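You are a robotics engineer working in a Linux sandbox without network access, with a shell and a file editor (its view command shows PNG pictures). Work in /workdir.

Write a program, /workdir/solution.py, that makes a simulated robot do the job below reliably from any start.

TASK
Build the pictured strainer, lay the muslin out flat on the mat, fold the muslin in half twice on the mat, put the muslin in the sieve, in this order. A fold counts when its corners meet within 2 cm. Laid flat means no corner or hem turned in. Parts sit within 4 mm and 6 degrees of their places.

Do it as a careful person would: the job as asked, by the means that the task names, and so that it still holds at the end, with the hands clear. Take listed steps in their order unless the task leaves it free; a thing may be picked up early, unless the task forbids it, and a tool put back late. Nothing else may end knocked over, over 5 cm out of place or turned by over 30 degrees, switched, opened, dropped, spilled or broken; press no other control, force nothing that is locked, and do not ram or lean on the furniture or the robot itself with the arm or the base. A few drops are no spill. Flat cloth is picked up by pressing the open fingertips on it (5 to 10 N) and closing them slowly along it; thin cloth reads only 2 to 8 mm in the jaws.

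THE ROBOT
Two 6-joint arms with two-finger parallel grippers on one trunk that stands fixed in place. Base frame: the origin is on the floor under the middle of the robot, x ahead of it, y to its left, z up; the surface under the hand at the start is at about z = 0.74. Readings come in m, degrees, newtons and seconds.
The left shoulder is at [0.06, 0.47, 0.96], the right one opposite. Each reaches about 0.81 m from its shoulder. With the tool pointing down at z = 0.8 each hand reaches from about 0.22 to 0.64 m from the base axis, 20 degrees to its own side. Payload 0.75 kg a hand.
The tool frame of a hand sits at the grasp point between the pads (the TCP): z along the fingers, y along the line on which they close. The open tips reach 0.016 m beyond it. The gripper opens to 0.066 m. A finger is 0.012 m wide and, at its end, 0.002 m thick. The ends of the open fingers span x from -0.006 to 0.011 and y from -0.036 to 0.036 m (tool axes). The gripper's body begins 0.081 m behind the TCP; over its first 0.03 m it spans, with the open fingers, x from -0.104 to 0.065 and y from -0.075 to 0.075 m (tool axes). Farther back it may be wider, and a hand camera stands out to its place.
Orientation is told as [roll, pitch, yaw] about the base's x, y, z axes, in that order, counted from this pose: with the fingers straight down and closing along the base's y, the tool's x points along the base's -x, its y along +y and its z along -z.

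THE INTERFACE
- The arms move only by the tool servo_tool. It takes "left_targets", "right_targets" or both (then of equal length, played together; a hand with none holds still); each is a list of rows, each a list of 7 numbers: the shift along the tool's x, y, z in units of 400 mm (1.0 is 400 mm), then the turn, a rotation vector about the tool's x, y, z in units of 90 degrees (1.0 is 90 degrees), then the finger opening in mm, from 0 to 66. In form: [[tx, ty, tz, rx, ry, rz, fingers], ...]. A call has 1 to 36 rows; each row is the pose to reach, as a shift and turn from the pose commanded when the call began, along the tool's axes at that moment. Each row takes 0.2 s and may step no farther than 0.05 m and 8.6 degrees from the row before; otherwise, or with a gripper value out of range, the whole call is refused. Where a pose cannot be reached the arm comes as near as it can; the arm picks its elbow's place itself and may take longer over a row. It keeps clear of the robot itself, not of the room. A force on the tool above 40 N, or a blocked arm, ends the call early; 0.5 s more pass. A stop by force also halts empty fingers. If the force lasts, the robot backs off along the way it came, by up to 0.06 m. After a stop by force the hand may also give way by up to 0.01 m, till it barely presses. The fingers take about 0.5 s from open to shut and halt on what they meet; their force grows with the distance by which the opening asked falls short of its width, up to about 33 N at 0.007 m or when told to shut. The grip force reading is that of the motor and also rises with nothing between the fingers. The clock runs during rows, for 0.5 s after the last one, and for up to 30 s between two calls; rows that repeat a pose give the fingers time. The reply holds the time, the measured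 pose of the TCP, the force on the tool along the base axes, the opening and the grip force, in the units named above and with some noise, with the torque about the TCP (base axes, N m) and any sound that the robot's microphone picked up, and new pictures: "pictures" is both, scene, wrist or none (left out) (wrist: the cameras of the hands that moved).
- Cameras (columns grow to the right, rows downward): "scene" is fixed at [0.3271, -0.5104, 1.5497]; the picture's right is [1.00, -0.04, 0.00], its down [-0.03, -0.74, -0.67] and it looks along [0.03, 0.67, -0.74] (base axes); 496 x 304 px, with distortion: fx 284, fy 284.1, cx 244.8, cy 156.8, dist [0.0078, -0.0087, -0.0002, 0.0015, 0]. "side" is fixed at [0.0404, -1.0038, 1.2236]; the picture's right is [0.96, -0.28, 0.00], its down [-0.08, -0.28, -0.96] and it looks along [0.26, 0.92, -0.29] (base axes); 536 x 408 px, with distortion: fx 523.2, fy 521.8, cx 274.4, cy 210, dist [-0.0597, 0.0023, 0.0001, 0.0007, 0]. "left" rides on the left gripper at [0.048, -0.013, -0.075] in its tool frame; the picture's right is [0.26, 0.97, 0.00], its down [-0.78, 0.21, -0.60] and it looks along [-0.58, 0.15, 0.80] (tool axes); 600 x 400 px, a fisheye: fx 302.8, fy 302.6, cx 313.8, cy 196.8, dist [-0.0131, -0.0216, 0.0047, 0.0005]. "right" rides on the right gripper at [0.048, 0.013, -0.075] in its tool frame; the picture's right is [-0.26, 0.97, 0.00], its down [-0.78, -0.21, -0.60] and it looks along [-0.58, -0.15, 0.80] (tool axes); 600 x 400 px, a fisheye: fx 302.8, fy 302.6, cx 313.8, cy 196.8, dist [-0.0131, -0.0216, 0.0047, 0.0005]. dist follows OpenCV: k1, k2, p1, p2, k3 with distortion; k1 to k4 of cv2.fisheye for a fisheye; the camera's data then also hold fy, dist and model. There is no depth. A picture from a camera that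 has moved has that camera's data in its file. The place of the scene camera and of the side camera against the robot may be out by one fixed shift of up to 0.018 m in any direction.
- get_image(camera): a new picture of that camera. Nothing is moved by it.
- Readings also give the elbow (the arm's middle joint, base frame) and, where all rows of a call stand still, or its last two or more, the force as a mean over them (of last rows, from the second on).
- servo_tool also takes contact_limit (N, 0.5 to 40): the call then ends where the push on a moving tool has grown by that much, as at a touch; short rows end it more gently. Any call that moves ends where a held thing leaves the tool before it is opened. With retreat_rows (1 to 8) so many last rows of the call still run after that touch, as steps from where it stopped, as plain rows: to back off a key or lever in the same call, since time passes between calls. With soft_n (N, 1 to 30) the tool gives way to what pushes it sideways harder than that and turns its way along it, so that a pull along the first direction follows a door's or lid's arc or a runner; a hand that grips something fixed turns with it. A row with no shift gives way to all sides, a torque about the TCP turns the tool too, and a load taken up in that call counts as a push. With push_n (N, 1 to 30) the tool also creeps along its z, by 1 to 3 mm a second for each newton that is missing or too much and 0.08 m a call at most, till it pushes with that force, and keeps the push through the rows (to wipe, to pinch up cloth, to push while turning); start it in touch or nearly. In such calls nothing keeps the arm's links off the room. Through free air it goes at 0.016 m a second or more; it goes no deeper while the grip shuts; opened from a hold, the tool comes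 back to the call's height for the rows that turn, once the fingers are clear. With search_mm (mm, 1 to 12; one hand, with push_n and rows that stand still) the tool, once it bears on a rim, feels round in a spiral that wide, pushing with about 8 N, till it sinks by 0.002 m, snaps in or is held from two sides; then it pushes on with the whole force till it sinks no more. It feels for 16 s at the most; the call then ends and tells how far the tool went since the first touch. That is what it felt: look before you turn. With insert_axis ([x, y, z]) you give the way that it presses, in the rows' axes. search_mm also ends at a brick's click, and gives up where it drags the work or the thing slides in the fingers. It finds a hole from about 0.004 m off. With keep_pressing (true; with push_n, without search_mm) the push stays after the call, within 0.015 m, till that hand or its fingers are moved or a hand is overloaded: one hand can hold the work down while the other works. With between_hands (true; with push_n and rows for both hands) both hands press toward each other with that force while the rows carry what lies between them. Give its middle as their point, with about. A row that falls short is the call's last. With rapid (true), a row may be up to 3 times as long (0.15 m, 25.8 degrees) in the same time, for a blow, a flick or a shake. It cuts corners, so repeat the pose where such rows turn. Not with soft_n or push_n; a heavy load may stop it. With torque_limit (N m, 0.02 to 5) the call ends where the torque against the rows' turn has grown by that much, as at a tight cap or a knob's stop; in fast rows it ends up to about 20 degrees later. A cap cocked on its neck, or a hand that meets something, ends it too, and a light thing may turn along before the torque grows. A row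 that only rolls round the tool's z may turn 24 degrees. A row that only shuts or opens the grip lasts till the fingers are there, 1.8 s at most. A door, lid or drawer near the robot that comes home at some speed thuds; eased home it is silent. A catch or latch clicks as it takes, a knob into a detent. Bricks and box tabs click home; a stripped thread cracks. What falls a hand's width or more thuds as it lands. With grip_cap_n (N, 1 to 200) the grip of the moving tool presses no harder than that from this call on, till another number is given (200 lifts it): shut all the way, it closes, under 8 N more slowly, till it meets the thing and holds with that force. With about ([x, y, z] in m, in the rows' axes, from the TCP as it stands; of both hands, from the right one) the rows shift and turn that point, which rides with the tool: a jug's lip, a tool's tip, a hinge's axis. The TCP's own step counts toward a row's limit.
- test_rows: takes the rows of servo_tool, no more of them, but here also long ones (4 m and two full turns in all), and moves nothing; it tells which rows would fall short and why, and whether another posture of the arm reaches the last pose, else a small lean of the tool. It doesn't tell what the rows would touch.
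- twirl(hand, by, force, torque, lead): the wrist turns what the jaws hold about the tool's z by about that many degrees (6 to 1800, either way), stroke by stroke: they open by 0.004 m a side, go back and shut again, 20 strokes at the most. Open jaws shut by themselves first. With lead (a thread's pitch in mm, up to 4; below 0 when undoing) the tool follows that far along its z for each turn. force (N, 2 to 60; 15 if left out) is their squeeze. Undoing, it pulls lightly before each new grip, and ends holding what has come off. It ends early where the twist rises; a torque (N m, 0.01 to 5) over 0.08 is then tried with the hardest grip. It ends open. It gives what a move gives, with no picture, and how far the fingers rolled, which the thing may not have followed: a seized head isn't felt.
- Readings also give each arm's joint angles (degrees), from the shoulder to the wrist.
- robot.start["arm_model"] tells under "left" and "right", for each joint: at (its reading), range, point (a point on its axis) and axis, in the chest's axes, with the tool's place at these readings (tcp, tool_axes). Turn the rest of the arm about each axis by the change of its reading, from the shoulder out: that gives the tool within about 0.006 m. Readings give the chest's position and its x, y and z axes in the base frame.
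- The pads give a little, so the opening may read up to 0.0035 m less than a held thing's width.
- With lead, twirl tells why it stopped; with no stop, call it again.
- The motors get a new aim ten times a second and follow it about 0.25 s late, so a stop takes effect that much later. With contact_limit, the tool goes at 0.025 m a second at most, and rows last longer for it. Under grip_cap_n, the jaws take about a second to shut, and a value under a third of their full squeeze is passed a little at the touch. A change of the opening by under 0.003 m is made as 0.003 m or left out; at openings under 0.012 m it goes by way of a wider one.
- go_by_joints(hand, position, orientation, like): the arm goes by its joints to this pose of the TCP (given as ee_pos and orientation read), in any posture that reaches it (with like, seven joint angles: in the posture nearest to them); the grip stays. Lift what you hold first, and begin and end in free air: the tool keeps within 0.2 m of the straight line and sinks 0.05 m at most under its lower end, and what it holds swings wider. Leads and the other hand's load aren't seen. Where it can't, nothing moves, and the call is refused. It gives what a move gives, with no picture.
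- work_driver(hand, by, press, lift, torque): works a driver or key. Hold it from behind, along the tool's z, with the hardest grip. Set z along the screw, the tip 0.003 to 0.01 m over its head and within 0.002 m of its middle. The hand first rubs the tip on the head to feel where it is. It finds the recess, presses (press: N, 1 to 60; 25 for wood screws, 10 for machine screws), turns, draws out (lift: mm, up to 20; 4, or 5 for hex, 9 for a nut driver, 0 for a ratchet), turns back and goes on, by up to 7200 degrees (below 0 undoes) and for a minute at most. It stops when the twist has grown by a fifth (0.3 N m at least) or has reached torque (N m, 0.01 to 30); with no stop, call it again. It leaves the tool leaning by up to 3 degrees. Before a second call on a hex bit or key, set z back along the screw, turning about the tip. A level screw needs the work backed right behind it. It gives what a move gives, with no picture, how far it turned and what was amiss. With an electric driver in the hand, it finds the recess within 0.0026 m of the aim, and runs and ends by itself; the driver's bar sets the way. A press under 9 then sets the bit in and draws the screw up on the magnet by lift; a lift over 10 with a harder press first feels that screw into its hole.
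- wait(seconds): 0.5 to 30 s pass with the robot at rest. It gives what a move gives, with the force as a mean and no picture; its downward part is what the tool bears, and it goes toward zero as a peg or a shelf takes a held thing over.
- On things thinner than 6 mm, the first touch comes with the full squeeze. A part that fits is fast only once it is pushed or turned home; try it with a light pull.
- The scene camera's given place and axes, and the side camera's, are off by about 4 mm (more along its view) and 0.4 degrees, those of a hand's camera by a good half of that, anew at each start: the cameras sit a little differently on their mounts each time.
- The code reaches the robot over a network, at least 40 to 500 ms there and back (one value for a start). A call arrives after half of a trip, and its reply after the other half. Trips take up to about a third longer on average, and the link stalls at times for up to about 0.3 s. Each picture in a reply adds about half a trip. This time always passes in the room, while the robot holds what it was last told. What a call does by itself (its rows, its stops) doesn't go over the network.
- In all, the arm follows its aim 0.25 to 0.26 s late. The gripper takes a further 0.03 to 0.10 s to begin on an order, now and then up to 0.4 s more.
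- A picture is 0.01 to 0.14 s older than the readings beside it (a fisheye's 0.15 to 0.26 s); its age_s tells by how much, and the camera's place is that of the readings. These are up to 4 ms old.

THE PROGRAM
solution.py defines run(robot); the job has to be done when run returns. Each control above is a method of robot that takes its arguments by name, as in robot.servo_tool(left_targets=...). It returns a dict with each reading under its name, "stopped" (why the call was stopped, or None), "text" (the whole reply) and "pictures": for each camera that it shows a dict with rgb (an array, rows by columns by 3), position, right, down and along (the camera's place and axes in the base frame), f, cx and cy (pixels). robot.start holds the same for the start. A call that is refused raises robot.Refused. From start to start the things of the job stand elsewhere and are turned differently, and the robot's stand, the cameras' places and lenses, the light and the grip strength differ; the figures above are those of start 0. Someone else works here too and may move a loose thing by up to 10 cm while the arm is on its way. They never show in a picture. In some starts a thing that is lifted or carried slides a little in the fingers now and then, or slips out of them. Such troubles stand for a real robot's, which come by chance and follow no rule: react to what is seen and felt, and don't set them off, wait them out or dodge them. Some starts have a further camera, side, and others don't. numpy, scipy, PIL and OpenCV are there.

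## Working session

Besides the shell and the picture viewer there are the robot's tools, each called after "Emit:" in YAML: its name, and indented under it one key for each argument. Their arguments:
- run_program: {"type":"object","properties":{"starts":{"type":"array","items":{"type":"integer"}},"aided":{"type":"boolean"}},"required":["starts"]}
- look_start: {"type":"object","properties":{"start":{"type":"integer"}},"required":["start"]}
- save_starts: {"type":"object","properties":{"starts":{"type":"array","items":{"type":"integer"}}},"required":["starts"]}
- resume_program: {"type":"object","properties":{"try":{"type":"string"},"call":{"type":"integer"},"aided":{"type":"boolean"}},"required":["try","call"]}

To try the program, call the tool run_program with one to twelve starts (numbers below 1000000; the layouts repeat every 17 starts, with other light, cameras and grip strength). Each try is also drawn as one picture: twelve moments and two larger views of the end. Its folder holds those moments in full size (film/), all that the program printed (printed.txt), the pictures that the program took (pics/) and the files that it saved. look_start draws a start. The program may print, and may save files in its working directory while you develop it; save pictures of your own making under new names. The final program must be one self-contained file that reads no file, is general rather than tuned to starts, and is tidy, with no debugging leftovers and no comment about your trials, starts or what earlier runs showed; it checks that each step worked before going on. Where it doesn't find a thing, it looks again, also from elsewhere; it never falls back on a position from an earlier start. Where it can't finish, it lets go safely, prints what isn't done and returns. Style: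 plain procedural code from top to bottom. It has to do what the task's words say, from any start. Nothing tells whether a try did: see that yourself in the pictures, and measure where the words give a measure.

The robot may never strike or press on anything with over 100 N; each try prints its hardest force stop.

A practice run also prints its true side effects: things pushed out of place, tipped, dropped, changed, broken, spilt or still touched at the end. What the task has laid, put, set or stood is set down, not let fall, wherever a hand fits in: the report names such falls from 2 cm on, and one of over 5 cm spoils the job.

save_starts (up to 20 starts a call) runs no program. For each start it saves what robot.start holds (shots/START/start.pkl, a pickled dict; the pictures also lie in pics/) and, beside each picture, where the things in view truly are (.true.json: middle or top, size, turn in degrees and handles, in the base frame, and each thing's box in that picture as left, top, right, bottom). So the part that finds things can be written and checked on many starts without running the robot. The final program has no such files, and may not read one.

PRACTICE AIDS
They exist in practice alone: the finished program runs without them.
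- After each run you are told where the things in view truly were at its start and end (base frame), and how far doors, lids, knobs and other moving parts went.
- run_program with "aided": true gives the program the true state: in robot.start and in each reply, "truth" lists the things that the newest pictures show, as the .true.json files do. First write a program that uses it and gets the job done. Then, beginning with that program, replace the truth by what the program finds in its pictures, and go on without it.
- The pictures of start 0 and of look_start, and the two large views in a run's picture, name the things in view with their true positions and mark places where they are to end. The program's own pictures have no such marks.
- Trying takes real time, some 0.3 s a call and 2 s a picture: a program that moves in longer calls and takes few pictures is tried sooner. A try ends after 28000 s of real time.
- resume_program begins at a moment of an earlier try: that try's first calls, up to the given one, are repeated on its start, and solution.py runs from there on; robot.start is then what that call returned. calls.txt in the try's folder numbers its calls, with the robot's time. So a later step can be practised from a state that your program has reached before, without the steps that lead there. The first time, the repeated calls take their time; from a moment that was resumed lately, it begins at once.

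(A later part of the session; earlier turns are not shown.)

```bash
cd /workdir; cat src/65_handle.py src/70_fold.py; cat t5.py
```

```text
# ---------------------------------------------------------------- laying the muslin out

BEST_SKEW, IRON = 0.4, 2.5
SMOOTHING, SMOOTH_PUSH = (0.001, 0.059, 0.059), 4.0


def staleness(w, jut):
    """1 for a point where a hand lately let go or failed, else 0."""
    return float(any(np.linalg.norm((jut["point"] - point)[:2]) < 0.05 for point in w["held_at"]))


def trail_route(w, hand, T):
    """Poses that lift the muslin from the pinch at T and trail it down across the mat, toward the hand's side; or None."""
    along, yaw = np.array([0.0, SIDES[hand], 0.0]), split_turn(w[hand], T)[2]
    for nearer in np.arange(0.0, 0.1, 0.015):
        middle = place_of(w, "mat")[:3, 3] + [-0.6 * nearer, -0.025, 0.0]
        points = [tip_of(T) + UP * 0.25, middle + (nearer - 0.13) * along + UP * (0.35 - nearer),
                  middle + (nearer - 0.13) * along + UP * (0.27 - nearer), middle + 0.09 * along + UP * 0.05,
                  middle + 0.12 * along + UP * 0.006]
        route = [hold_pose(w, hand, point, yaw) for point in points]
        if all(step is not None for step in route):
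            return route
    return None


def draw_out(w, cloth):
    """Lift the muslin by one point of its outline, and lay it out lengthwise over the mat."""
    options = [(jut["turn"] + 2 * jut["likeness"] - 0.3 * (grasp["cost"] + skew ** 2) - staleness(w, jut)
                + w["chance"].uniform(0, 0.2), hand, grasp, jut)
               for hand in HANDS for jut in jutting_points(cloth) for skew in (0.0, 0.5, -0.5)
               for grasp in edge_grasps(w, hand, cloth, jut["point"], heading(jut["inward"] + skew), SCOOP)]
    for _, hand, grasp, jut in sorted(options, key=lambda option: -option[0]):
        route = trail_route(w, hand, grasp["held"])
        if route is not None:
            w["held_at"], w["doubled"] = [jut["point"]], False
            if pinch(w, {hand: grasp}):
                carry(w, {hand: route}, 0.035)
                w["held_at"] = []
                let_go(w, {hand: np.array([0.0, SIDES[hand], 0.0])})
            return


def lay_frame(w):
    mat = place_of(w, "mat")
    return upright(*mat[:3, 3], wrap(yaw_of(mat), np.pi / 2))


def lay_route(w, hand, plan, grasp, width):
    """A hand's poses from holding the muslin up, `width` from the other hand, to having trailed it down; or None."""
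    inset = abs(cross2(plan["span"], tip_of(grasp["held"]) - plan["pair"][hand]["point"]))
    end = SIDE / 2 - min(inset, 0.025) if plan["hem"] else 0.07
    across = min(width / 2 - 0.008, 0.108) - (hand == "right") * width
    yaw = split_turn(w[hand], grasp["held"])[2] + plan["swing"]
    route = [hold_pose(w, hand, apply(lay_frame(w), [plan["way"] * (end - behind), across, height]), yaw)
             for behind, height in ((0.27, 0.27), (0.235, 0.19), (0.065, 0.045), (0.0, 0.003))]
    return route if all(T is not None and abs(split_turn(w[hand], T)[2] - yaw) < 1 for T in route) else None


def plan_spread(w, cloth, pair, hem):
    """How both hands pinch these two points and lay the muslin down with the same side up, or None."""
    span = pair["left"]["point"] - pair["right"]["point"]
    plan = {"pair": pair, "hem": hem, "span": unit(span), "swing": wrap(yaw_of(lay_frame(w)) + np.pi / 2 - bearing(span)),
            "way": np.sign(cross2(span, cloth["middle"] - pair["right"]["point"]))}
    options = {hand: [dict(grasp, cost=grasp["cost"] + 2 * (skew - BEST_SKEW) ** 2)
                      for skew in (BEST_SKEW, -0.4, 0.0, 0.8, 1.2, 1.57)
                      for grasp in edge_grasps(w, hand, cloth, pair[hand]["point"], -SIDES[hand] * heading(
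                          bearing(span) - SIDES[hand] * plan["way"] * skew), pair[hand]["style"])] for hand in HANDS}
    tried = 0
    for both in sorted(((a, b) for a in options["left"] for b in options["right"]), key=lambda p: p[0]["cost"] + p[1]["cost"]):
        grasps = dict(zip(HANDS, both))
        held = {hand: grasp["held"] for hand, grasp in grasps.items()}
        if any(grasp.get("useless") for grasp in both) or clearance(w, held) < 0.006:
            continue
        width = np.linalg.norm(tip_of(held["left"]) - tip_of(held["right"]))
        routes = {hand: lay_route(w, hand, plan, grasps[hand], width) for hand in HANDS}
        for hand in HANDS:
            grasps[hand]["useless"] = routes[hand] is None
        if all(routes.values()):
            routes = {hand: [raised(held[hand], 0.17)] + routes[hand] for hand in HANDS}
            if tightest(w, held, routes) > 0.003:
                return dict(plan, grasps=grasps, routes=routes, cost=both[0]["cost"] + both[1]["cost"] + 0.5 * plan["swing"] ** 2)
            tried += 1
            if tried > 4:
                break
    return None


def choose_spread(w, cloth):
    """The plan for the two points of the outline that are most like the ends of one hem, or None."""
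    juts, outline, pairs = jutting_points(cloth), cloth["outline"], []
    for jut in juts:
        layered = cloth["share"] < 0.7 and not staleness(w, jut) and w["doubled"]
        jut["style"] = RIDGE if layered else SCOOP
    for first in juts:
        for second in juts:
            span = second["point"] - first["point"]
            length, count = np.linalg.norm(span), (second["index"] - first["index"]) % len(outline)
            if length < 0.15 or count > len(outline) / 2:
                continue
            bulge = np.abs(cross2(unit(span), np.roll(outline, -first["index"], 0)[:count] - first["point"][:2])).max()
            hem = bulge < 0.018 and 0.19 < length < 0.262
            stale = staleness(w, first), staleness(w, second)
            score = (first["likeness"] + second["likeness"] + 0.3 * (first["turn"] + second["turn"]) + 4 * length
                     + hem * (1 + 2 * max(first["likeness"], second["likeness"])) - 0.3 * sum(stale) - 4 * min(stale)
                     + w["chance"].uniform(0, 0.2))
            pairs += [(score, dict(zip(HANDS, pair)), hem) for pair in ((first, second), (second, first))
                      if pair[0]["point"][1] - pair[1]["point"][1] > -0.06]
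    best = None
    for score, pair, hem in sorted(pairs, key=lambda pair: -pair[0]):
        if best is not None and score < best["score"]:
            break
        plan = plan_spread(w, cloth, pair, hem)
        if plan is not None and (best is None or score - 0.3 * plan["cost"] > best["score"]):
            best = dict(plan, score=score - 0.3 * plan["cost"])
    return best


def hands_apart(w):
    return np.linalg.norm(tip_of(tool(w, "left")) - tip_of(tool(w, "right")))


def draw_taut(w, poses, step):
    """Move the hands apart from these poses until they lag."""
    along = tip_of(poses["left"]) - tip_of(poses["right"])
    for extra in np.arange(step, 0.25, step):
        move_hands(w, {hand: [shifted(poses[hand], SIDES[hand] * unit(along) * extra / 2)] for hand in HANDS}, step=0.012)
        lag = np.linalg.norm(along) + extra - hands_apart(w)
        print("stretch", round(hands_apart(w), 4), round(lag * 1e3, 1), w["left"]["opening"], w["right"]["opening"])  # DEV
        if lag > 0.007 or hands_apart(w) > 1.3 * SIDE or not all(holds_cloth(w, hand) for hand in HANDS):
            break


def spread_out(w, plan):
    """Lift the muslin with both hands, draw it taut, and trail it down on the mat."""
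    grasps, routes = plan["grasps"], plan["routes"]
    w["held_at"] = [jut["point"] for jut in plan["pair"].values()]
    if not pinch(w, grasps):
        return
    held = carry(w, {hand: routes[hand][:2] for hand in HANDS}, 0.035)
    if held:
        draw_taut(w, {hand: routes[hand][1] for hand in HANDS}, 0.014 if plan["hem"] else 0.022)
        w["doubled"] = hands_apart(w) > SIDE - 0.01
        plan["hem"] = not w["doubled"] and (plan["hem"] or hands_apart(w) > 0.18)
        taut = {hand: lay_route(w, hand, plan, grasps[hand], hands_apart(w) - 0.004) for hand in HANDS}
        routes = taut if all(taut.values()) else routes
    cloth_state(w, "hanging")  # DEV
    held = carry(w, {hand: routes[hand][-4:] for hand in HANDS}, 0.024)
    cloth_state(w, "down")  # DEV
    w["held_at"] = [tip_of(tool(w, hand)) for hand in HANDS]
    let_go(w, {hand: -rot(UP * plan["swing"]) @ grasps[hand]["way"] for hand in HANDS}, 0.036, IRON * held,
           {hand: routes[hand][-1] for hand in HANDS})


def smoothing_stroke(w, corner, inward):
    """The best way to pin the muslin near a corner with one finger and stroke out over it with the other, or None."""
    options = []
    for hand in HANDS:
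        for skew in (0.0, 0.35, -0.35, 0.65, -0.65):
            way = rot(UP * skew) @ inward
            edge = corner + 0.009 * (inward - way)
            options += [(grasp["cost"] + 2 * skew ** 2 + 0.2 * SIDES[hand] * inward[1], hand, grasp)
                        for grasp in grasps_at(w, hand, edge, way, SMOOTHING)
                        if fits(w, hand, shifted(grasp["pose"], -0.008 * way), 0.006)]
    return min(options, key=lambda option: option[0])[1:] if options else None


def smooth_corners(w, strokes):
    """Press the shut fingertips on the muslin and open them, so that the outer ones lay its corners down."""
    shut = {hand: closing_pose(grasp, 4.0) for hand, grasp in strokes.items()}
    come_over(w, shut, dict.fromkeys(strokes, [4.0]))
    touch_down(w, shut)
    goals, grips = {}, [*np.linspace(4.0, 58.0, 9)[1:], OPEN]
    for hand, grasp in strokes.items():
        sunk = miss_of(w, hand, shut[hand], TIP)[2]
        goals[hand] = [raised(closing_pose(grasp, grip), sunk) for grip in grips]
    move_hands(w, goals, step=0.03, grip=dict.fromkeys(strokes, grips + [OPEN] * 3),
               forces={hand: -SMOOTH_PUSH * (UP + 0.3 * grasp["way"]) for hand, grasp in strokes.items()})
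    print("smoothed", *[(h, miss_of(w, h, goals[h][-1], TIP) * 1e3, w[h]["force"]) for h in goals])  # DEV
    rise(w, strokes, 0.06)


def smooth_out(w, corners):
    """Stroke down those corners of the spread muslin that a hand can reach, two at a time where there is room."""
    corners = np.c_[corners, np.full(4, MAT_TOP)]
    strokes = [stroke for corner in sorted(corners, key=lambda corner: corner[0])
               if (stroke := smoothing_stroke(w, corner, unit(corners.mean(0) - corner)))]
    print("strokes", [(h, g["edge"][:2].round(2), round(g["cost"], 1)) for h, g in strokes])  # DEV
    while strokes:
        now = dict([strokes.pop(0)])
        if strokes and strokes[0][0] not in now:
            both = {**now, strokes[0][0]: strokes[0][1]}
            if clearance(w, {hand: grasp["held"] for hand, grasp in both.items()}) > 0.005:
                now = dict(both, **dict([strokes.pop(0)]))
        smooth_corners(w, now)
        cloth_state(w, "smoothed")  # DEV


# ---------------------------------------------------------------- folding

MIDDLE_RIDGE = (0.001, 0.045, 0.023)
FOLD_SHORT, TAUT = 0.0, 0.002


def middle_routes(w, hand, spot, aside, way):
    """Ways for a hand to lift a point of the fold line and trail both halves down behind it: (cost, grasp, poses)."""
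    end = spot + aside + way * (0.055 - (spot - place_of(w, "mat")[:3, 3]) @ way)
    points = [spot + UP * 0.11] + [end - way * behind + UP * height for behind, height in
                                   ((0.19, 0.13), (0.14, 0.098), (0.045, 0.04), (0.0, 0.008))]
    found = []
    for grasp in grasps_at(w, hand, spot - MIDDLE_RIDGE[2] * way, way, MIDDLE_RIDGE):
        route = [hold_pose(w, hand, point, split_turn(w[hand], grasp["pose"])[2]) for point in points]
        if all(T is not None for T in route):
            found.append((grasp["cost"] + max(np.linalg.norm(split_turn(w[hand], T)[:2]) for T in route), grasp, route))
    return found


def fold_first(w, corners):
    """Lift the flat muslin along its middle line, so that its halves hang together, and trail them down."""
    corners, plans = np.c_[corners, np.full(4, MAT_TOP)], []
    for k in range(4):
        a, b, c, d = np.roll(corners, -k, 0)
        left, right = sorted([(a + b) / 2, (c + d) / 2], key=lambda point: -point[1])
        way = unit(np.cross(UP, a + b - c - d))
        along = unit(left - right)
        centring = along * ((place_of(w, "mat")[:3, 3] - corners.mean(0)) @ along - 0.008)
        for inset in (0.14, 0.2) if left[1] - right[1] > 0.5 * SIDE else ():
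            plans += [(one[0] + other[0] + 3 * inset, way, {"left": one, "right": other})
                      for one in middle_routes(w, "left", left + inset * (right - left), centring + TAUT * along, way)
                      for other in middle_routes(w, "right", right + inset * (left - right), centring - TAUT * along, way)]
    for _, way, both in sorted(plans, key=lambda plan: plan[0]):
        grasps, routes = ({hand: both[hand][k] for hand in HANDS} for k in (1, 2))
        if tightest(w, {hand: grasps[hand]["pose"] for hand in HANDS}, routes) < 0.006:
            continue
        if not pinch(w, grasps):
            return False
        held = carry(w, {hand: routes[hand][:2] for hand in HANDS}, 0.025)
        cloth_state(w, "hanging")  # DEV
        held = carry(w, {hand: routes[hand][2:] for hand in HANDS}, 0.018) and held
        cloth_state(w, "down")  # DEV
        w["held_at"], w["doubled"], w["creased"] = [tip_of(tool(w, hand)) for hand in HANDS], True, way
        let_go(w, dict.fromkeys(HANDS, way), 0.024)
        return held
    return False


def tipped(w, hand, R, point, way, angle):
    """A pose at the point, turned from the axes R by up to `angle` so that the fingers point back against `way`."""
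    for own in np.arange(angle, -0.7, -0.05):
        T = at_tip(rot(np.cross(UP, way) * own) @ R, point)
        if fits(w, hand, T, 0.006):
            return T
    return None


def turning_route(w, hand, grasp, start, goal):
    """The poses that turn the edge pinched near `start` over onto `goal`, or None."""
    way, first = unit(goal - start), tip_of(grasp["held"])
    last = goal - (first - start) @ way * way - FOLD_SHORT * way + (first - start - (first - start) @ way * way)
    reach = (last - first) @ way / 2
    route = [tipped(w, hand, grasp["axes"], (first + last) / 2 - reach * np.cos(angle) * way
                    + UP * (0.01 + 0.75 * reach * np.sin(angle)), way, 0.8 * min(angle / 2.2, 1.0) - 0.3)
             for angle in np.linspace(0.6, np.pi, 7)]
    return route if all(T is not None for T in route) else None


def fold_second(w, corners):
    """Scoop up one end of the doubled muslin and turn it over onto the other."""
    corners, plans = np.c_[corners, np.full(4, MAT_TOP)], []
    for k in range(4):
        a, b, c, d = np.roll(corners, -k, 0)
        share = 0.5 - 0.08 * np.sign((b - a) @ w["creased"])
        start, goal = a + share * (b - a), d + share * (c - d)
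        way = unit(c + d - a - b)
        for hand in HANDS if np.linalg.norm(goal - start) > 0.8 * SIDE and on_one_level(w, start, way, SCOOP) else ():
            for grasp in grasps_at(w, hand, start, way, SCOOP):
                route = turning_route(w, hand, grasp, start, goal)
                if route is not None:
                    plans.append((grasp["cost"] + 2 * route[-1][:3, 2] @ way + (on_mat_by(w, start) < 0.008), hand, grasp, start, goal))
    if not plans:
        return False
    _, hand, grasp, start, goal = min(plans, key=lambda plan: plan[0])
    grasps = {hand: grasp}
    if not pinch(w, grasps):
        return False
    route = turning_route(w, hand, grasps[hand], start, goal) or turning_route(w, hand, grasp, start, goal)
    held = carry(w, {hand: route}, 0.014)
    cloth_state(w, "down")  # DEV
    w["held_at"], w["creases"] = [], [w["creased"], -grasp["way"]]
    let_go(w, {hand: grasp["way"]}, 0.03, poses={hand: raised(route[-1], -0.002)})
    return held


def sieve_route(w, grasp):
    """The left hand's poses that take the hanging muslin over the sieve and trail it in, and the way it trails; or None."""
    sieve, routes = place_of(w, "sieve"), []
    floor = sieve[:3, 3] - UP * 0.03
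    for way in (heading(yaw_of(sieve) + k * np.pi / 2) for k in range(4)):
        yaw = split_turn(w["left"], grasp["held"])[2] + wrap(bearing(way) - bearing(-grasp["way"]))
        lifted = np.r_[tip_of(grasp["held"])[:2], floor[2] + 0.18]
        points = [lifted] + [floor + way * ahead + UP * height for ahead, height in
                             ((-0.055, 0.18), (-0.055, 0.122), (-0.02, 0.098), (0.025, 0.055), (0.046, 0.014))]
        yaws = [split_turn(w["left"], grasp["held"])[2]] + [yaw] * 5
        route = [hold_pose(w, "left", point, own, blocks=False) for point, own in zip(points, yaws)]
        if all(T is not None for T in route) and abs(split_turn(w["left"], route[-1])[2] - yaw) < 1:
            routes.append((abs(yaw - yaws[0]) + 4 * np.linalg.norm(split_turn(w["left"], route[-1])[:2]), route, way))
    return min(routes, key=lambda option: option[0])[1:] if routes else None


def put_in_sieve(w, corners):
    """Scoop up the folded muslin by its last fold and lay it in the sieve; tell whether it arrived."""
    corners = np.c_[corners, np.full(4, MAT_TOP)]
    own, other = w["creases"][::-1] if CARRY_BY != 1 else w["creases"]
    k = max(range(4), key=lambda k: (corners[k] + corners[k - 3]) @ own)
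    a, b, c, d = np.roll(corners, -k, 0)
    edge = (a + b) / 2 + (CARRY_BY == 2) * 0.22 * (b - a) * np.sign((b - a) @ other)
    for grasp in sorted(grasps_at(w, "left", edge, unit(c + d - a - b), CARRY_SCOOP), key=lambda grasp: grasp["cost"]):
        plan = sieve_route(w, grasp)
        if plan is not None and pinch(w, {"left": grasp}):
            route, way = plan
            held = carry(w, {"left": route[:1]}, 0.025) and carry(w, {"left": route[1:2]}, 0.025)
            cloth_state(w, "hanging")  # DEV
            held = held and carry(w, {"left": route[2:]}, 0.012)
            cloth_state(w, "down")  # DEV
            set_grips(w, ["left"], 16.0)
            move(w, "left", shifted(tool(w, "left"), 0.006 * way + UP * 0.02), raised(tool(w, "left"), 0.1), grip=16.0, step=0.02)
            return held
    return False


CARRY_SCOOP, CARRY_BY = (-0.008, 0.026, 0.026), 0

_close = close_on_cloth
def close_on_cloth(w, grasps):
    _close(w, grasps)
    if w.get("_folding"):
        for h in grasps: snap(w, h, tip_of(tool(w, h)), "up %.1f" % (w[h]["opening"] * 1e3), 100)
def close_up(w, corners):
    h = "right" if corners.mean(0)[1] < .03 else "left"; c = w["true_corners"]
    for p in ([c.mean(0)] if np.ptp(c, axis=0).max() < .1 else []):
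        v = watch(w, {h: watch_pose(w, h, p, -SIDES[h] * 1.0, .17), HANDS[h == "left"]: park(w, HANDS[h == "left"])})[0]; snap(w, h, p, "stack", 90, v)
def run(robot):
    global BEST_SKEW, IRON, CARRY_BY, TAUT
    w = aided_start(robot); m = place_of(w, "mat")[:3, 3]; v = w["var"]
    BEST_SKEW = [.1, .7][v % 2]; CARRY_BY = v % 3; TAUT = [.001, .004][v // 6 % 2]
    target = np.array([.52, -.22, MAT_TOP]); flat = smoothed = False
    for k in range(11):
        checkpoint(w, k)
        cloth, corners, miss, gaps = see(w, target)
        flat = smoothed and cloth["share"] > .98 and gaps.max() < .009 and side_lengths(corners).min() > .23
        if flat or k == 10 or _NOW["t"] > 370: break
        if not smoothed and cloth["share"] > .94 and gaps.max() < .024:
            print("SMOOTH"); smooth_out(w, corner_gaps(cloth)[0]); smoothed = True; w["held_at"] = []; continue
        smoothed = False
        plan = choose_spread(w, cloth) if cloth["middle"][1] > -.15 else None
        if plan: print("plan", plan["score"], plan["hem"], plan["way"], [g["lean"] for g in plan["grasps"].values()]); spread_out(w, plan)
        else: draw_out(w, cloth)
        target = m + [0, -.02, 0] if cloth_state(w).mean(0)[1] > -.15 else cloth["middle"]
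    if flat or cloth["share"] > .96 and gaps.max() < .015:
        for step in (fold_first, fold_second):
            checkpoint(w, "fold"); print("fold plan"); w["_folding"] = step is fold_second
            if not step(w, corners): return
            cloth, corners, miss, gaps = see(w, target)
        close_up(w, corners)
        checkpoint(w, "sieve"); sv = w["true_sieve"]
        assume(w, "sieve", upright(*sv["centre"][:2], .774, rad(sv["yaw"])))
        put_in_sieve(w, corners); cloth_state(w, "end"); w["robot"].get_image(camera="scene")
    if "_map" in w: save_map(w)
```

```bash
cd /workdir; cat src/40_space.py; cat devc.py; cat dev.py
```

```text
# ---------------------------------------------------------------- room to move

TIP = np.array([0.002, 0.0, 0.015])
HAND_BALLS = np.array([[0.003, 0, -0.015, 0.016], [0.003, -0.02, -0.05, 0.024], [0.003, 0.02, -0.05, 0.024],
                       [0, -0.052, -0.088, 0.028], [0, 0, -0.088, 0.03], [0, 0.052, -0.088, 0.028],
                       [0.045, 0, -0.086, 0.024], [-0.05, 0, -0.13, 0.026], [-0.092, 0, -0.122, 0.03],
                       [0, 0, -0.13, 0.042], [0, 0, -0.17, 0.04], [0, 0, -0.2, 0.04]])


def at_tip(R, point):
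    """The tool's pose with these axes and its fingertips at the point."""
    return pose(R, np.asarray(point, float) - R @ TIP)


def tip_of(T):
    return apply(T, TIP)


def leaning(yaw, way, lean):
    """Tool axes with the fingers pointing down and, by the angle `lean`, toward the bearing `way`."""
    return rot(heading(way - np.pi / 2) * lean) @ tool_axes(yaw)


def outward(w, hand, point):
    return bearing(np.asarray(point) - w[hand]["points"][1])


def arm_balls(w, hand, T):
    """Balls (x, y, z, radius) that cover the hand at T and its forearm."""
    shoulder, wrist = w[hand]["points"][1], apply(T, [0, 0, -0.2])
    span = wrist - shoulder
    rise = np.sqrt(max(0.303 ** 2 - span @ span / 4, 0.0))
    elbow = shoulder + span / 2 + rise * unit(UP - unit(span) * unit(span)[2])
    forearm = wrist + np.linspace(0.15, 1.0, 6)[:, None] * (elbow - wrist)
    return np.vstack([np.c_[apply(T, HAND_BALLS[:, :3]), HAND_BALLS[:, 3]], np.c_[forearm, np.full(6, 0.045)]])


def room_left(balls, blocks):
    """The least gap between the balls and upright blocks, each given as (pose of its top, half length, half width)."""
    gaps = [balls[3:, 2] - balls[3:, 3] - TABLE]
    for top, half_x, half_y in blocks:
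        local = apply(inv(top), balls[:, :3])
        beyond = np.c_[np.abs(local[:, :2]) - [half_x, half_y], local[:, 2]]
        gaps.append(np.linalg.norm(np.maximum(beyond, 0), axis=1) - balls[:, 3])
    return min(gap.min() for gap in gaps)


def gap_between(a, b):
    return (np.linalg.norm(a[:, None, :3] - b[None, :, :3], axis=2) - a[:, None, 3] - b[None, :, 3]).min()


def fits(w, hand, T, margin=0.012):
    """Whether the arm can hold the tool at T with joints to spare, clear of what stands on the table."""
    if np.linalg.norm(apply(T, [0, 0, -0.2]) - w[hand]["points"][1]) > 0.585:
        return False
    return room_left(arm_balls(w, hand, T), w["blocks"].values()) > margin and reachable(w[hand], T)


def hold_pose(w, hand, point, yaw, blocks=True):
    """The most upright pose that fits with the fingertips at the point and this yaw, or None."""
    way = outward(w, hand, point)
    for lean in np.radians(np.arange(0, 66, 5)):
        for turn in (0.0, np.pi, 0.8, -0.8, 2.3, -2.3) if 0 < lean < 0.55 else (0.0,):
            T = at_tip(leaning(yaw, way + turn, lean), point)
            if fits(w, hand, T, 0.012 if blocks else -1.0):
                return T
    return None


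def watch_pose(w, hand, target, turn, distance, least=0.0, ahead=0.3):
    """A pose that fits, from which the hand's camera looks down on the target as steeply as it can."""
    way = outward(w, hand, target)
    in_tool = w[hand]["mount"][:3, 3] + distance * np.array([-np.sin(ahead), 0.0, np.cos(ahead)])
    for lean in np.arange(least, 1.1, 0.07):
        R = rot(heading(way - np.pi / 2) * lean) @ tool_axes(way + turn, ahead)
        T = pose(R, np.asarray(target, float) - R @ in_tool)
        if fits(w, hand, T, 0.03):
            return T
    return None


def park(w, hand):
    return pose(tool_axes(-SIDES[hand] * 1.3, -0.2), [0.32, SIDES[hand] * 0.33, 1.05])


def clearance(w, poses):
    """The least gap that the hands, at these poses or where they are, leave to each other and to what stands there."""
    balls = [arm_balls(w, hand, poses[hand] if hand in poses else tool(w, hand)) for hand in HANDS]
    return min(gap_between(*balls), *(room_left(own, w["blocks"].values()) for own in balls))


def tightest(w, starts, route):
    paths, still = lay_path(w, starts, route, 0.04), {hand: tool(w, hand) for hand in HANDS}
    return min(clearance(w, {**still, **dict(zip(paths, poses))}) for poses in zip(*paths.values()))


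def travel(w, goals, then=None, **options):
    """Take the hands to their goals through free air, by a detour if the straight way is too tight."""
    regain_aims(w, goals)
    starts = {hand: tool(w, hand) for hand in goals}
    enough, routes = min(0.02, clearance(w, goals) - 0.002, clearance(w, starts) - 0.002), []
    for aside, up in ((0, 0), (0.04, 0), (0, 0.06), (0.08, 0), (0.06, 0.08), (0.12, 0.04), (0, 0.16), (0.12, 0.16)):
        route = {hand: [shifted(T, [0, SIDES[hand] * aside, up]) for T in (starts[hand], goal) if aside or up] + [goal]
                 for hand, goal in goals.items()}
        routes.append((tightest(w, starts, route), route))
        if routes[-1][0] >= enough:
            break
    route = max(routes, key=lambda pair: pair[0])[1]
    if max(r[0] for r in routes) < enough: print("TIGHT", max(r[0] for r in routes))  # DEV
    return move_hands(w, {hand: route[hand] + (then[hand] if then else []) for hand in goals}, **{"step": 0.042, **options})


def learn_touch(w, hand, height, doubt=0.0007):
    """Update the filter with the fingertips being at this height."""
    def tip_height(state):
        return tip_of(tool(w, hand, state=state))[2]

    J = np.array([tip_height(w["state"] + 1e-6 * d) - tip_height(w["state"]) for d in np.eye(len(w["state"]))]) / 1e-6
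    gain = w["doubt"] @ J / (J @ w["doubt"] @ J + doubt ** 2)
    print("touch", hand, (tip_height(w["state"]) - height) * 1e3, np.sqrt(J @ w["doubt"] @ J) * 1e3)  # DEV
    w["state"] = w["state"] + gain * (height - tip_height(w["state"]))
    w["doubt"] = w["doubt"] - np.outer(gain, J @ w["doubt"])


def press(w, force, openings):
    """Bear down with this force where the tools are, while each hand's fingers take its openings."""
    aims = within_row_limits(w, {hand: [pressing_aim(w[hand], w[hand]["q"], force)] * len(own) for hand, own in openings.items()})
    return play(w, aims, {hand: [own[0]] * (len(aims[hand]) - len(own)) + own for hand, own in openings.items()})


def watch(w, poses):
    """Go to these poses with open fingers and take a view from each."""
    if not travel(w, poses, grip=OPEN, pictures="wrist"):
        rise(w, poses, 0.06)
        travel(w, poses, grip=OPEN, pictures="wrist")
    pictures = w["reply"]["pictures"]
    return [make_view(w, hand, pictures[hand]) if hand in pictures else look(w, hand) for hand in poses]


def rise(w, hands, height, **options):
    return move_hands(w, {hand: [raised(tool(w, hand), height)] for hand in hands}, **options)


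def touch_down(w, poses):
    """Lower the tools to these poses, and on by small steps until something holds them back."""
    goals = {hand: raised(T, -0.003) for hand, T in poses.items()}
    for _ in range(8):
        move_hands(w, {hand: [T] for hand, T in goals.items()}, step=0.005)
        print("down", *[(h, round(miss_of(w, h, T, TIP)[2] * 1e3, 1), w[h]["force"][2]) for h, T in goals.items()])  # DEV
        goals = {hand: raised(T, -0.004) for hand, T in goals.items() if miss_of(w, hand, T, TIP)[2] < 0.002}
        if not goals:
            break


def feel_height(w, spots, height):
    """Touch a bare surface of known height with the shut fingertips, to learn where these are."""
    travel(w, {hand: raised(T, 0.07) for hand, T in spots.items()}, {hand: [raised(T, 0.018)] for hand, T in spots.items()},
           grip=0.0, learn=True)
    touch_down(w, {hand: raised(T, 0.009) for hand, T in spots.items()})
    press(w, 6.0, dict.fromkeys(spots, [0.0] * 2))
    for hand in spots:
        learn_touch(w, hand, height)
    rise(w, spots, 0.07)

LAYOUT = {(0.409, 0.009): 0, (0.404, 0.049): 1, (0.41, 0.046): 2, (0.428, 0.028): 3, (0.417, 0.051): 4, (0.396, 0.011): 5, (0.397, 0.057): 6, (0.42, 0.081): 7, (0.381, 0.051): 8, (0.424, 0.059): 9, (0.388, 0.019): 10, (0.423, 0.035): 11, (0.439, 0.06): 12, (0.403, 0.031): 13, (0.408, 0.027): 14, (0.409, 0.026): 15, (0.433, 0.051): 16}
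rad = np.radians
def truth(w, name):
    return [t for t in w["reply"].get("truth", []) if t["name"] == name and "centre" in t]
MAT_SHAPE = lambda e: silhouette(rectangle(.15, .15, 0, BLUER, .01), .004, e)
def cloth_state(w, tag=""):
    for t in truth(w, "muslin"):
        c = np.array(t["own_corners"]); w["true_corners"] = c; w["open"] = t.get("lies_open")
        print("  cloth", tag, t["own_corners"], t.get("lies_open"), t.get("top_z"), np.linalg.norm(c - np.roll(c, -1, 0), axis=1).round(3))
        return c
    print("  cloth", tag, "not in view"); return w["true_corners"]

def show_map(w, views, cloth, tr=(), box=(.18, .7, -.36, .26)):
    col = np.zeros(MAP_XY.shape[:2] + (3,)); n = np.zeros(MAP_XY.shape[:2])
    for v in views:
        c, s = overhead(v, .745); col += c * s[..., None]; n += s
    im = np.ascontiguousarray((col / np.maximum(n, 1)[..., None]).clip(0, 255).astype(np.uint8))
    P = lambda p: tuple(np.round((np.asarray(p[:2]) - MAP_START) / CELL).astype(int)[::-1].tolist())
    if cloth:
        for p in cloth['outline']: cv2.circle(im, P(p), 0, (255, 0, 0))
        for j in jutting_points(cloth):
            cv2.line(im, P(j['point']), P(j['point'] + .02 * heading(j['inward'])), (0, 160, 0), 1); cv2.circle(im, P(j['point']), int(2 + 6 * j['likeness']), (0, 160, 0), 1)
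    for t in tr:
        if t['name'] == 'muslin':
            for c in t['own_corners']: cv2.drawMarker(im, P(c), (255, 0, 255), cv2.MARKER_TILTED_CROSS, 7)
    w["_map"] = (im, P, box, "%.2f" % cloth['share'] if cloth else '-')
def save_map(w, marks=(), text=""):
    im, P, box, t = w.pop("_map"); im = im.copy()
    for p in marks: cv2.line(im, P(p[0]), P(p[1]), (0, 0, 255), 5)
    a, b = P([box[0], box[2]]), P([box[1], box[3]])
    im = np.ascontiguousarray(im[a[1]:b[1], a[0]:b[0]][::-1, ::-1]); cv2.putText(im, "%d: %s %s" % (len(_LOG), t, text), (4, 18), 0, .55, (255, 0, 0), 2)
    cv2.imwrite("map_%03d.png" % len(_LOG), im[..., ::-1])
_find_cloth = find_cloth
def find_cloth(w, views):
    c = _find_cloth(w, views); show_map(w, views, c, w["reply"].get("truth", [])); return c
_pinch = pinch
def pinch(w, grasps):
    if "_map" in w: save_map(w, [[apply(g["pose"], TIP + [0, s * opening_for(g) / 2000, 0]) for s in (-1, 1)] for g in grasps.values()])
    r = _pinch(w, grasps); cloth_state(w, "pinched"); return r
def checkpoint(w, tag):
    print("checkpoint", tag); _pickle.dump({k: v for k, v in w.items() if k not in ("robot", "reply", "_map", "last_fit")}, open("ck_%03d.pkl" % len(_LOG), "wb"))
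def aided_start(robot):
    w = new_world(robot); w["chance"] = np.random.default_rng(int(robot.start["left_ee_pos"][0] * 1e4)); w["true_corners"] = None
    mat, base = truth(w, "mat")[0], truth(w, "strainer base")[0]; sv = [t for t in truth(w, "sieve") if t["centre"][2] > .75][0]; w["var"] = LAYOUT[tuple(mat["centre"][:2])]
    for hand in HANDS: reset_aim(w, hand)
    assume(w, "mat", upright(*mat["centre"][:2], .744, wrap(rad(mat["yaw"]), np.pi / 2)), .0004, .0004, .005)
    w["blocks"]["strainer"] = (upright(*base["centre"][:2], .868, rad(base["yaw"])), .122, .096)
    w["blocks"]["sieve"] = (upright(*base["centre"][:2], .892, rad(base["yaw"])), .088, .088)
    m = place_of(w, "mat")[:3, 3]; w["cloth_limit"] = base["centre"][1] - .125
    for v in watch(w, {h: watch_pose(w, h, m, SIDES[h] * 1.0, .33, .55) for h in HANDS}): observe(w, v, "mat", mat_shape)
    for v in watch(w, {h: watch_pose(w, h, m, -SIDES[h] * 1.75, .4, .42) for h in HANDS}): observe(w, v, "mat", mat_shape)
    feel_height(w, {h: hold_pose(w, h, apply(lay_frame(w), [-.03, SIDES[h] * .1, 0]), yaw_of(lay_frame(w))) for h in HANDS}, MAT_TOP)
    w["held_at"] = []; w["doubled"] = False; w["true_sieve"] = sv
    return w

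def resumed(robot, path):
    w = _pickle.load(open("/workdir/runs/" + path, "rb")); w["robot"] = robot; take_readings(w, robot.start)
    for h in HANDS: reset_aim(w, h)
    return w
_SHOTS = []
def snap(w, hand, point, tag, size=70, view=None):
    v = view or look(w, hand); u = pixels(v, np.array(point))
    im = cv2.resize(cv2.getRectSubPix(v["rgb"], (2 * size, 2 * size), tuple(map(float, u))), (220, 220), interpolation=cv2.INTER_CUBIC)
    im = np.ascontiguousarray((255 * (im[::-1, ::-1] / 255.) ** 1.5).astype(np.uint8)); cv2.putText(im, tag, (3, 14), 0, .5, (255, 0, 0), 1); _SHOTS.append(im)
    M = np.zeros((220 * ((len(_SHOTS) + 7) // 8), 1760, 3), np.uint8)
    for k, i in enumerate(_SHOTS): M[k // 8 * 220:k // 8 * 220 + 220, k % 8 * 220:k % 8 * 220 + 220] = i
    cv2.imwrite("snaps.png", M[..., ::-1])

def variant():
    import os
    for k in range(99):
        try: os.close(os.open("/workdir/lock/%d" % k, os.O_CREAT | os.O_EXCL)); print("variant", k, _time.time()); return k
        except FileExistsError: pass

def see(w, target):
    cloth = look_at_cloth(w, target); cloth_state(w, "seen %.2f" % cloth["share"])
    corners, miss = four_sides(cloth); gaps = corner_gaps(cloth)[1]
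    print("quad", miss, side_lengths(corners), "gaps", (gaps * 1e3).round())
    return cloth, corners, miss, gaps

TRUE_NAME = {"base": "strainer base", "dish": "drip dish", "can": "catch can", "hopper": "tin hopper", "sieve": "sieve", "mat": "mat", **dict.fromkeys(POSTS, "strainer post")}
def part_state(w, name, tag, held=None):
    T = tool(w, "left") @ held if held is not None else place_of(w, name); th = THINGS[name]
    c = apply(T, [0, 0, (th["above"] - th["below"]) / 2]); b = truth(w, "strainer base"); ts = truth(w, TRUE_NAME[name])
    if not ts: print("  true", name, tag, "not in view"); return
    t = min(ts, key=lambda t: np.linalg.norm(t["centre"] - c))
    if b: w["true_base"] = b[0]
    b = w["true_base"]; B = upright(*b["centre"][:2], .756, rad(b["yaw"])); own = place_of(w, "base"); own = upright(*own[:3, 3], yaw_of(B) + wrap(yaw_of(own) - yaw_of(B), np.pi))
    print("  true", name, tag, "in base", (apply(inv(B), t["centre"]) * 1e3).round(1), "yaw", wrap(rad(t["yaw"] - b["yaw"]), th["period"] or 7).round(3), "tilt", t.get("tilt"), "believed", (apply(inv(own), c) * 1e3).round(1), "tilt", np.degrees(np.arccos(min(T[2, 2], 1))).round(1), "base", b["centre"], b["yaw"])

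# ---- development wrapper
import pickle as _pickle, traceback as _tb, time as _time, builtins as _b
_LOG = []
_OUT = []
_NOW = {"t": 0}
def print(*a):
    _OUT.append("[%3d %5.1f] " % (len(_LOG), _NOW["t"]) + " ".join(str(np.round(x, 4)) if isinstance(x, (np.ndarray, float)) else str(x) for x in a))
def _strip(r):
    r = dict(r); r["pictures"] = {c: {k: v for k, v in p.items() if k != "rgb"} for c, p in r.get("pictures", {}).items()}
    return r
class _Rec:
    def __init__(s, robot): s.r = robot; s.start = robot.start; s.Refused = robot.Refused
    def __getattr__(s, name):
        def call(**k):
            try: r = getattr(s.r, name)(**k)
            except s.Refused as e:
                _LOG.append((name, k, {"refused": str(e)})); print("REFUSED", name, str(e)); raise
            _LOG.append((name, k, _strip(r))); _NOW["t"] = r.get("t", _NOW["t"])
            if r.get("stopped"): print("stopped:", r["stopped"])
            return r
        return call
_run = run
def run(robot):
    np.set_printoptions(precision=4, suppress=True, linewidth=200)
    t0 = _time.time(); c0 = _time.process_time()
    try: _run(_Rec(robot))
    except Exception: _OUT.append(_tb.format_exc()); _b.print(_OUT[-1][-400:])
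    _pickle.dump((_strip(robot.start), _LOG), open("log.pkl", "wb"))
    open("log.txt", "w").write("\n".join(_OUT) + "\n")
    _b.print("wall %.0f cpu %.0f" % (_time.time() - t0, _time.process_time() - c0), _OUT[-1][-150:] if _OUT else "")
```

```bash
cd /workdir; cat src/10_geom.py; cat src/52_find.py; cat t10.py; cat fake.py
```

```text
import cv2
import numpy as np

TABLE, TABLE_EDGE = 0.74, 0.222
HANDS = ("left", "right")
SIDES = {"left": 1.0, "right": -1.0}
DOWN = np.diag([-1.0, 1.0, -1.0])
UP = np.array([0.0, 0.0, 1.0])


class GiveUp(Exception):
    """A step cannot be finished."""


# ---------------------------------------------------------------- poses

def rot(vector):
    return cv2.Rodrigues(np.asarray(vector, float))[0]


def rotvec(R):
    skew = np.array([R[2, 1] - R[1, 2], R[0, 2] - R[2, 0], R[1, 0] - R[0, 1]]) / 2
    sine, cosine = np.linalg.norm(skew), (np.trace(R) - 1) / 2
    if cosine < -0.99:
        return cv2.Rodrigues(np.ascontiguousarray(R))[0].ravel()
    return skew * np.arctan2(sine, cosine) / max(sine, 1e-15)


def pose(R=np.eye(3), p=(0, 0, 0)):
    T = np.eye(4)
    T[:3, :3], T[:3, 3] = R, p
    return T


def inv(T):
    return pose(T[:3, :3].T, -T[:3, :3].T @ T[:3, 3])


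def apply(T, points):
    return np.asarray(points, float) @ T[:3, :3].T + T[:3, 3]


def from6(v):
    return pose(rot(v[3:]), v[:3])


def to6(T):
    return np.r_[T[:3, 3], rotvec(T[:3, :3])]


def upright(x, y, z, yaw=0.0):
    return pose(rot(UP * yaw), (x, y, z))


def shifted(T, shift):
    return pose(T[:3, :3], T[:3, 3] + shift)


def raised(T, height):
    return shifted(T, UP * height)


def yaw_of(T):
    return np.arctan2(T[1, 0], T[0, 0])


def lean_of(axis):
    """The rotation vector that turns the vertical into this axis."""
    return unit(np.cross(UP, axis)) * np.arccos(np.clip(axis[2], -1, 1))


def wrap(angle, period=2 * np.pi):
    return (angle + period / 2) % period - period / 2


def unit(v):
    return v / (np.linalg.norm(v, axis=-1, keepdims=True) + 1e-12)


def heading(angle):
    return np.array([np.cos(angle), np.sin(angle), 0.0])


def bearing(v):
    return np.arctan2(v[1], v[0])


def tool_axes(yaw=0.0, pitch=0.0, roll=0.0):
    return rot(UP * yaw) @ rot([0, pitch, 0]) @ rot([roll, 0, 0]) @ DOWN


def between(A, B, share):
    turn = rotvec(A[:3, :3].T @ B[:3, :3])
    return pose(A[:3, :3] @ rot(turn * share), A[:3, 3] + (B[:3, 3] - A[:3, 3]) * share)


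def spread(*sigmas):
    return np.diag(np.concatenate([np.atleast_1d(s) for s in sigmas]) ** 2.0)



# ---------------------------------------------------------------- finding the rigid things

SURVEY = [((0.35, 0.40), 0.0), ((0.36, 0.64), 1.0), ((0.53, 0.62), 0.0), ((0.50, 0.56), -1.1), ((0.50, 0.40), 0.9),
          ((0.42, 0.10), 0.9), ((0.42, 0.12), -1.2)]
FARTHER = [((0.52, 0.70), 1.0), ((0.32, 0.74), -0.8), ((0.60, 0.45), 0.0), ((0.30, 0.50), 2.2), ((0.50, 0.22), 0.0)]
LANDMARKS = ("base", "hopper", "sieve", "mat")


def levelled(T):
    return pose(rot(-lean_of(T[:3, 2])) @ T[:3, :3], T[:3, 3])


def tilt_of(T):
    return np.linalg.norm(lean_of(T[:3, 2]))


def note_block(w, name, margin=0.0):
    thing, place = THINGS[name], place_of(w, name)
    if name != "mat":
        top = raised(levelled(place), thing["above"] + max(thing["half"]) * np.sin(tilt_of(place)))
        w["blocks"][name] = (top, *np.add(thing["half"], margin))


def beyond_block(block, points):
    """How far points lie outside a block, seen from above."""
    top, half_x, half_y = block
    return np.linalg.norm(np.maximum(np.abs(apply(inv(top), points)[..., :2]) - [half_x, half_y], 0), axis=-1)


def spot(w, view, name, seen_at=None, **limits):
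    """Look for a thing where it is expected in the view; give the fit if it was there."""
    thing = THINGS[name]
    clear = without_surroundings(w, view, place_of(w, name)[2, 3] + thing["above"] + 0.003, name)
    fit = observe(w, clear, name, thing["shape"], seen_at, **limits)
    view["camera"] = clear["camera"]
    if fit:
        note_block(w, name)
    return fit


def view_of(w, target, turn, distance=0.32, ahead=0.62, hand="left"):
    """Take a view of the target from the nearest of these turns that the arm can do."""
    for own in sorted(np.arange(-2.4, 2.5, 0.3), key=lambda own: abs(own - turn)):
        T = watch_pose(w, hand, target, own, distance, ahead=ahead)
        if T is not None:
            return watch(w, {hand: T})[0]
    return look(w, hand)


def learn_from_landmarks(w, view):
    """Find the large things by their tints and fit them, which also calibrates the arm."""
    for name in LANDMARKS:
        thing = THINGS[name]
        matches = match_tint(without_surroundings(w, view, np.inf), thing, thing["top"])
        known = name in w["found"]
        if matches and not known:
            assume(w, name, matches[0], 0.05, 0.001 if name == "hopper" else 0.0004, 0.2)
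        if matches:
            place = place_of(w, name)
            rough = upright(*matches[0][:3, 3], yaw_of(place) + wrap(yaw_of(matches[0]) - yaw_of(place), thing["period"]))
            if spot(w, view, name, rough, hits=25 if name == "mat" else 50):
                w["found"].add(name)
                continue
        if known and len(w["found"]) > 2 and np.trace(w["doubt"][:6, :6]) < 0.03 ** 2:
            spot(w, view, name)


def vacant(w, name, T):
    """Whether no other thing is known to be where this one might seem to be."""
    others, room = (POSTS, 0.011) if name in POSTS else (["sieve", "hopper"], 0.001) if name in ("dish", "can") else ([], 0)
    return all(beyond_block(w["blocks"][other], T[:3, 3]) > room for other in others if other != name and other in w["blocks"])


def locate(w, name, views, z, height=0.001, tilt=0.0):
    """Search these views for a thing at about height z, and take the pose that they confirm best; tell whether any did."""
    thing = THINGS[name]
    for view in views:
        view["camera"] = camera_pose(w, view)
    guesses = match_posts(views, z) if name in POSTS else [T for view in views for T in match_tint(view, thing, z)]
    guesses = [T for T in guesses if vacant(w, name, T)][:6]
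    if tilt > 0.1:
        guesses += [pose(rot(0.3 * heading(k * np.pi / 3)) @ T[:3, :3], T[:3, 3]) for T in guesses[:3] for k in range(6)]
    if name not in w["slots"]:
        assume(w, name, upright(0, 0, z))
    before, best = (w["state"], w["doubt"]), (0.0, None)
    w["quiet"] = True  # DEV
    for T in guesses:
        w["state"], w["doubt"] = before[0].copy(), before[1].copy()
        assume(w, name, T, 0.005, height, 0.05, tilt)
        seen = [fit for view in views if (fit := spot(w, view, name, share=0.68))]
        merit = sum(fit["hits"] * fit["share"] ** 2 for fit in seen) * (len(seen) > 1 and vacant(w, name, place_of(w, name)))
        best = max(best, (merit, (w["state"], w["doubt"])), key=lambda option: option[0])
        if merit > 0 and sum(fit["share"] > 0.85 for fit in seen) >= min(len(views), 3):
            break
    w["quiet"] = False  # DEV
    w["state"], w["doubt"] = best[1] or before
    print("locate", name, len(guesses), round(best[0]), w["state"][slot_of(w, name)])  # DEV
    w["blocks"].pop(name, None)
    if best[0] > 0:
        w["found"].add(name)
        note_block(w, name)
    return best[0] > 0


def survey(w):
    """Look over the table until the arm is calibrated and every rigid thing is found."""
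    w["blocks"]["unknown"], w["found"], views = (upright(0.6, 0.4, 0.88), 0.4, 0.6), set(), []
    travel(w, {"right": park(w, "right")})
    for (x, y), turn in SURVEY + FARTHER:
        views.append(view_of(w, [x, y, 0.78], turn))
        unknown = w["blocks"].pop("unknown")
        learn_from_landmarks(w, views[-1])
        if len(views) >= len(SURVEY):
            for name in (name for name in THINGS if name not in w["found"]):
                locate(w, name, views, THINGS[name]["top"])
            if len(w["found"]) == len(THINGS):
                w["blocks"]["stand"] = (raised(place_of(w, "hopper"), -0.004), 0.11, 0.095)
                return
        w["blocks"]["unknown"] = unknown
    raise GiveUp("cannot find: " + ", ".join(sorted(set(THINGS) - w["found"])))


def find_again(w, name):
    """Find a thing that is not where it was: look round its last place first, then all over the table."""
    last, views = place_of(w, name)[:3, 3], []
    doubts = (0.0004, 0.0) if name in ("base", "mat") else (0.008, 0.05 if name in POSTS else 0.15)
    nearby = [((last + 0.06 * heading(2.1 * k))[:2], turn) for k, turn in enumerate((0.7, -0.7, 1.8))]
    for (x, y), turn in nearby + SURVEY + FARTHER:
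        note_block(w, name, 0.08)
        views.append(view_of(w, [x, y, last[2] - THINGS[name]["below"] / 2], turn))
        if len(views) > 1 and locate(w, name, views[-4:], last[2], *doubts):
            return
    raise GiveUp("cannot find the %s again" % name)

def run(robot):
    w = new_world(robot); w["chance"] = np.random.default_rng(0); w["true_base"] = truth(w, "strainer base")[0]
    regain_aims(w, HANDS)
    survey(w)
    for n in THINGS: part_state(w, n, "surveyed")
    feel_height(w, {"left": hold_pose(w, "left", apply(lay_frame(w), [-.03, .1, 0]), yaw_of(lay_frame(w)))}, MAT_TOP)
    checkpoint(w, "surveyed")
    build_strainer(w)
_fit_part = fit_part
def fit_part(w, job):
    checkpoint(w, job["part"])
    try: _fit_part(w, job)
    except GiveUp as e: print("GIVEUP", e); w["gave"] = w.get("gave", 0) + 1; assert w["gave"] < 2
"""a kinematic stand-in for the robot, to catch slips in the code before a real try"""
import sys,pickle,numpy as np,cv2,os,json,glob
src=open('/workdir/solution.py').read();G={};exec(compile(src,'solution.py','exec'),G);globals().update({k:v for k,v in G.items() if k not in('print','__builtins__')})
from c1 import truths
class Fake:
    class Refused(Exception): pass
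    def __init__(s,k,poly):
        s.start=pickle.load(open(f'/workdir/shots/{k}/start.pkl','rb'));s.T=truths(k);s.start['truth']=[t for v in s.T.values() for t in v]
        s.w=new_world(s);s.aim={h:s.w[h]['read'] for h in HANDS};s.op={h:.066 for h in HANDS};s.t=0;s.polys=poly;s.n=0;s.q={h:s.w[h]['q'] for h in HANDS}
    def pic(s,h):
        p=dict(s.start['pictures'][h]);p['camera']=s.pose[h]@s.w[h]['mount'];uv=np.stack(np.indices((400,600))[::-1],-1).astype(float)
        d=sight_lines(p,uv);o=p['camera'][:3,3];P=o+d*((.744-o[2])/np.minimum(d[...,2],-1e-3))[...,None]
        m=s.T['mat'][0];L=apply(inv(upright(*m['centre'],np.radians(m['yaw']))),P);im=np.zeros((400,600,3),np.uint8)+np.uint8([150,190,215]);im[np.abs(L[...,:2]).max(2)<.15]=110
        poly=np.array(s.polys[min(s.n,len(s.polys)-1)]);poly=poly+(m['centre'][:2] if s.n else 0)
        im[(cross2(np.roll(poly,-1,0)-poly,P[...,None,:2]-poly)>0).all(2)]=245;p['rgb']=im;del p['camera'];return p
    def reply(s,hands=(),pictures='none'):
        r={'t':s.t,'stopped':None,'text':'','truth':s.start['truth']};s.pose={}
        for h in HANDS:
            q=solve_joints(s.w[h],s.aim[h],s.q[h])
            if q is None: q=s.q[h];r['text']+=h+' hand out of reach'
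            if ((q<s.w[h]['range'][:,0])|(q>s.w[h]['range'][:,1])).any(): print('JOINT LIMIT',h,np.degrees(q))
            s.q[h]=q;q=q+softness(s.w[h],q)[0];z=tip_of(chain(s.w[h],q)[0])[2];q=q if z>.744 else solve_joints(s.w[h],raised(chain(s.w[h],q)[0],.744-z),q);T=s.pose[h]=chain(s.w[h],q)[0];R=T[:3,:3]@DOWN
            r.update({h+'_ee_pos':T[:3,3],h+'_orientation':np.degrees([np.arctan2(R[2,1],R[2,2]),-np.arcsin(R[2,0]),np.arctan2(R[1,0],R[0,0])]),h+'_joint angles':np.insert(np.degrees(q),2,0),h+'_opening':s.op[h],h+'_wrist_force':[0,0,0],h+'_grasp_force':0})
        r['pictures']={h:s.pic(h) for h in hands} if pictures in('wrist','both') else {}
        return r
    def go_by_joints(s,hand,position,orientation,like):
        r,p,y=np.radians(orientation);s.aim[hand]=pose(tool_axes(y,p,r),position);s.t+=1;return s.reply()
    def get_image(s,camera): return {'pictures':{camera:s.pic(camera)} if camera in HANDS else {}}
    def wait(s,seconds): return s.reply()
    def servo_tool(s,pictures='none',**k):
        hs=[h for h in HANDS if h+'_targets' in k];A={h:s.aim[h] for h in hs};was=min(s.op.values());worst=np.ones(2)
        for i in range(len(k[hs[0]+'_targets'])):
            for h in hs:
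                r=np.array(k[h+'_targets'][i]);T=A[h]@from6(np.r_[r[:3]*.4,r[3:6]*np.pi/2]);d=to6(inv(s.aim[h])@T)
                assert np.linalg.norm(d[:3])<.05*(1+2*k.get('rapid',0)) and np.linalg.norm(d[3:])<.15*(1+2*k.get('rapid',0)),d
                s.aim[h]=T;s.op[h]=max(r[6]/1e3,.0016);q=solve_joints(s.w[h],T,s.q[h]);s.q[h]=s.q[h] if q is None else q
            B={h:arm_balls(s.w,h,s.aim[h]) for h in HANDS};g=gap_between(*B.values())
            b=s.T['strainer base'][0];rl=room_left(B['left'],[(upright(*b['centre'][:2],.868,np.radians(b['yaw'])),.122,.096),(upright(*b['centre'][:2],.892,np.radians(b['yaw'])),.088,.088)])
            worst=np.minimum(worst,[g,rl])
            s.t+=.2
        if worst.min()<0: print('CLASH call',len(G['_LOG']),worst)
        if was<.003 and min(s.op.values())>.003 and 15<min(s.op.values())*1e3<17: s.n+=1
        s.t+=.7;return s.reply(hs,pictures)
POLY=[[[.5,-.29],[.62,-.3],[.63,-.22],[.54,-.18],[.49,-.23]],[[0,-.17],[.06,.03],[0,.11],[-.04,.04]],[[-.07,-.2],[.1,-.04],[-.07,.12]],[[-.12,-.13],[.1,-.12],[.12,.1],[-.08,.1]],[[-.12,-.13],[.12,-.13],[.12,.11],[-.12,.11]],[[-.12,-.13],[.0,-.13],[.0,.11],[-.12,.11]],[[-.12,-.13],[.0,-.13],[.0,-.01],[-.12,-.01]]]
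if __name__=='__main__':
    os.makedirs('/tmp/fk',exist_ok=True);os.chdir('/tmp/fk')
    for k in map(int,sys.argv[1:]):
        G['_LOG'].clear();G['_OUT'].clear();print('start',k);G['run'](Fake(k,POLY))
```

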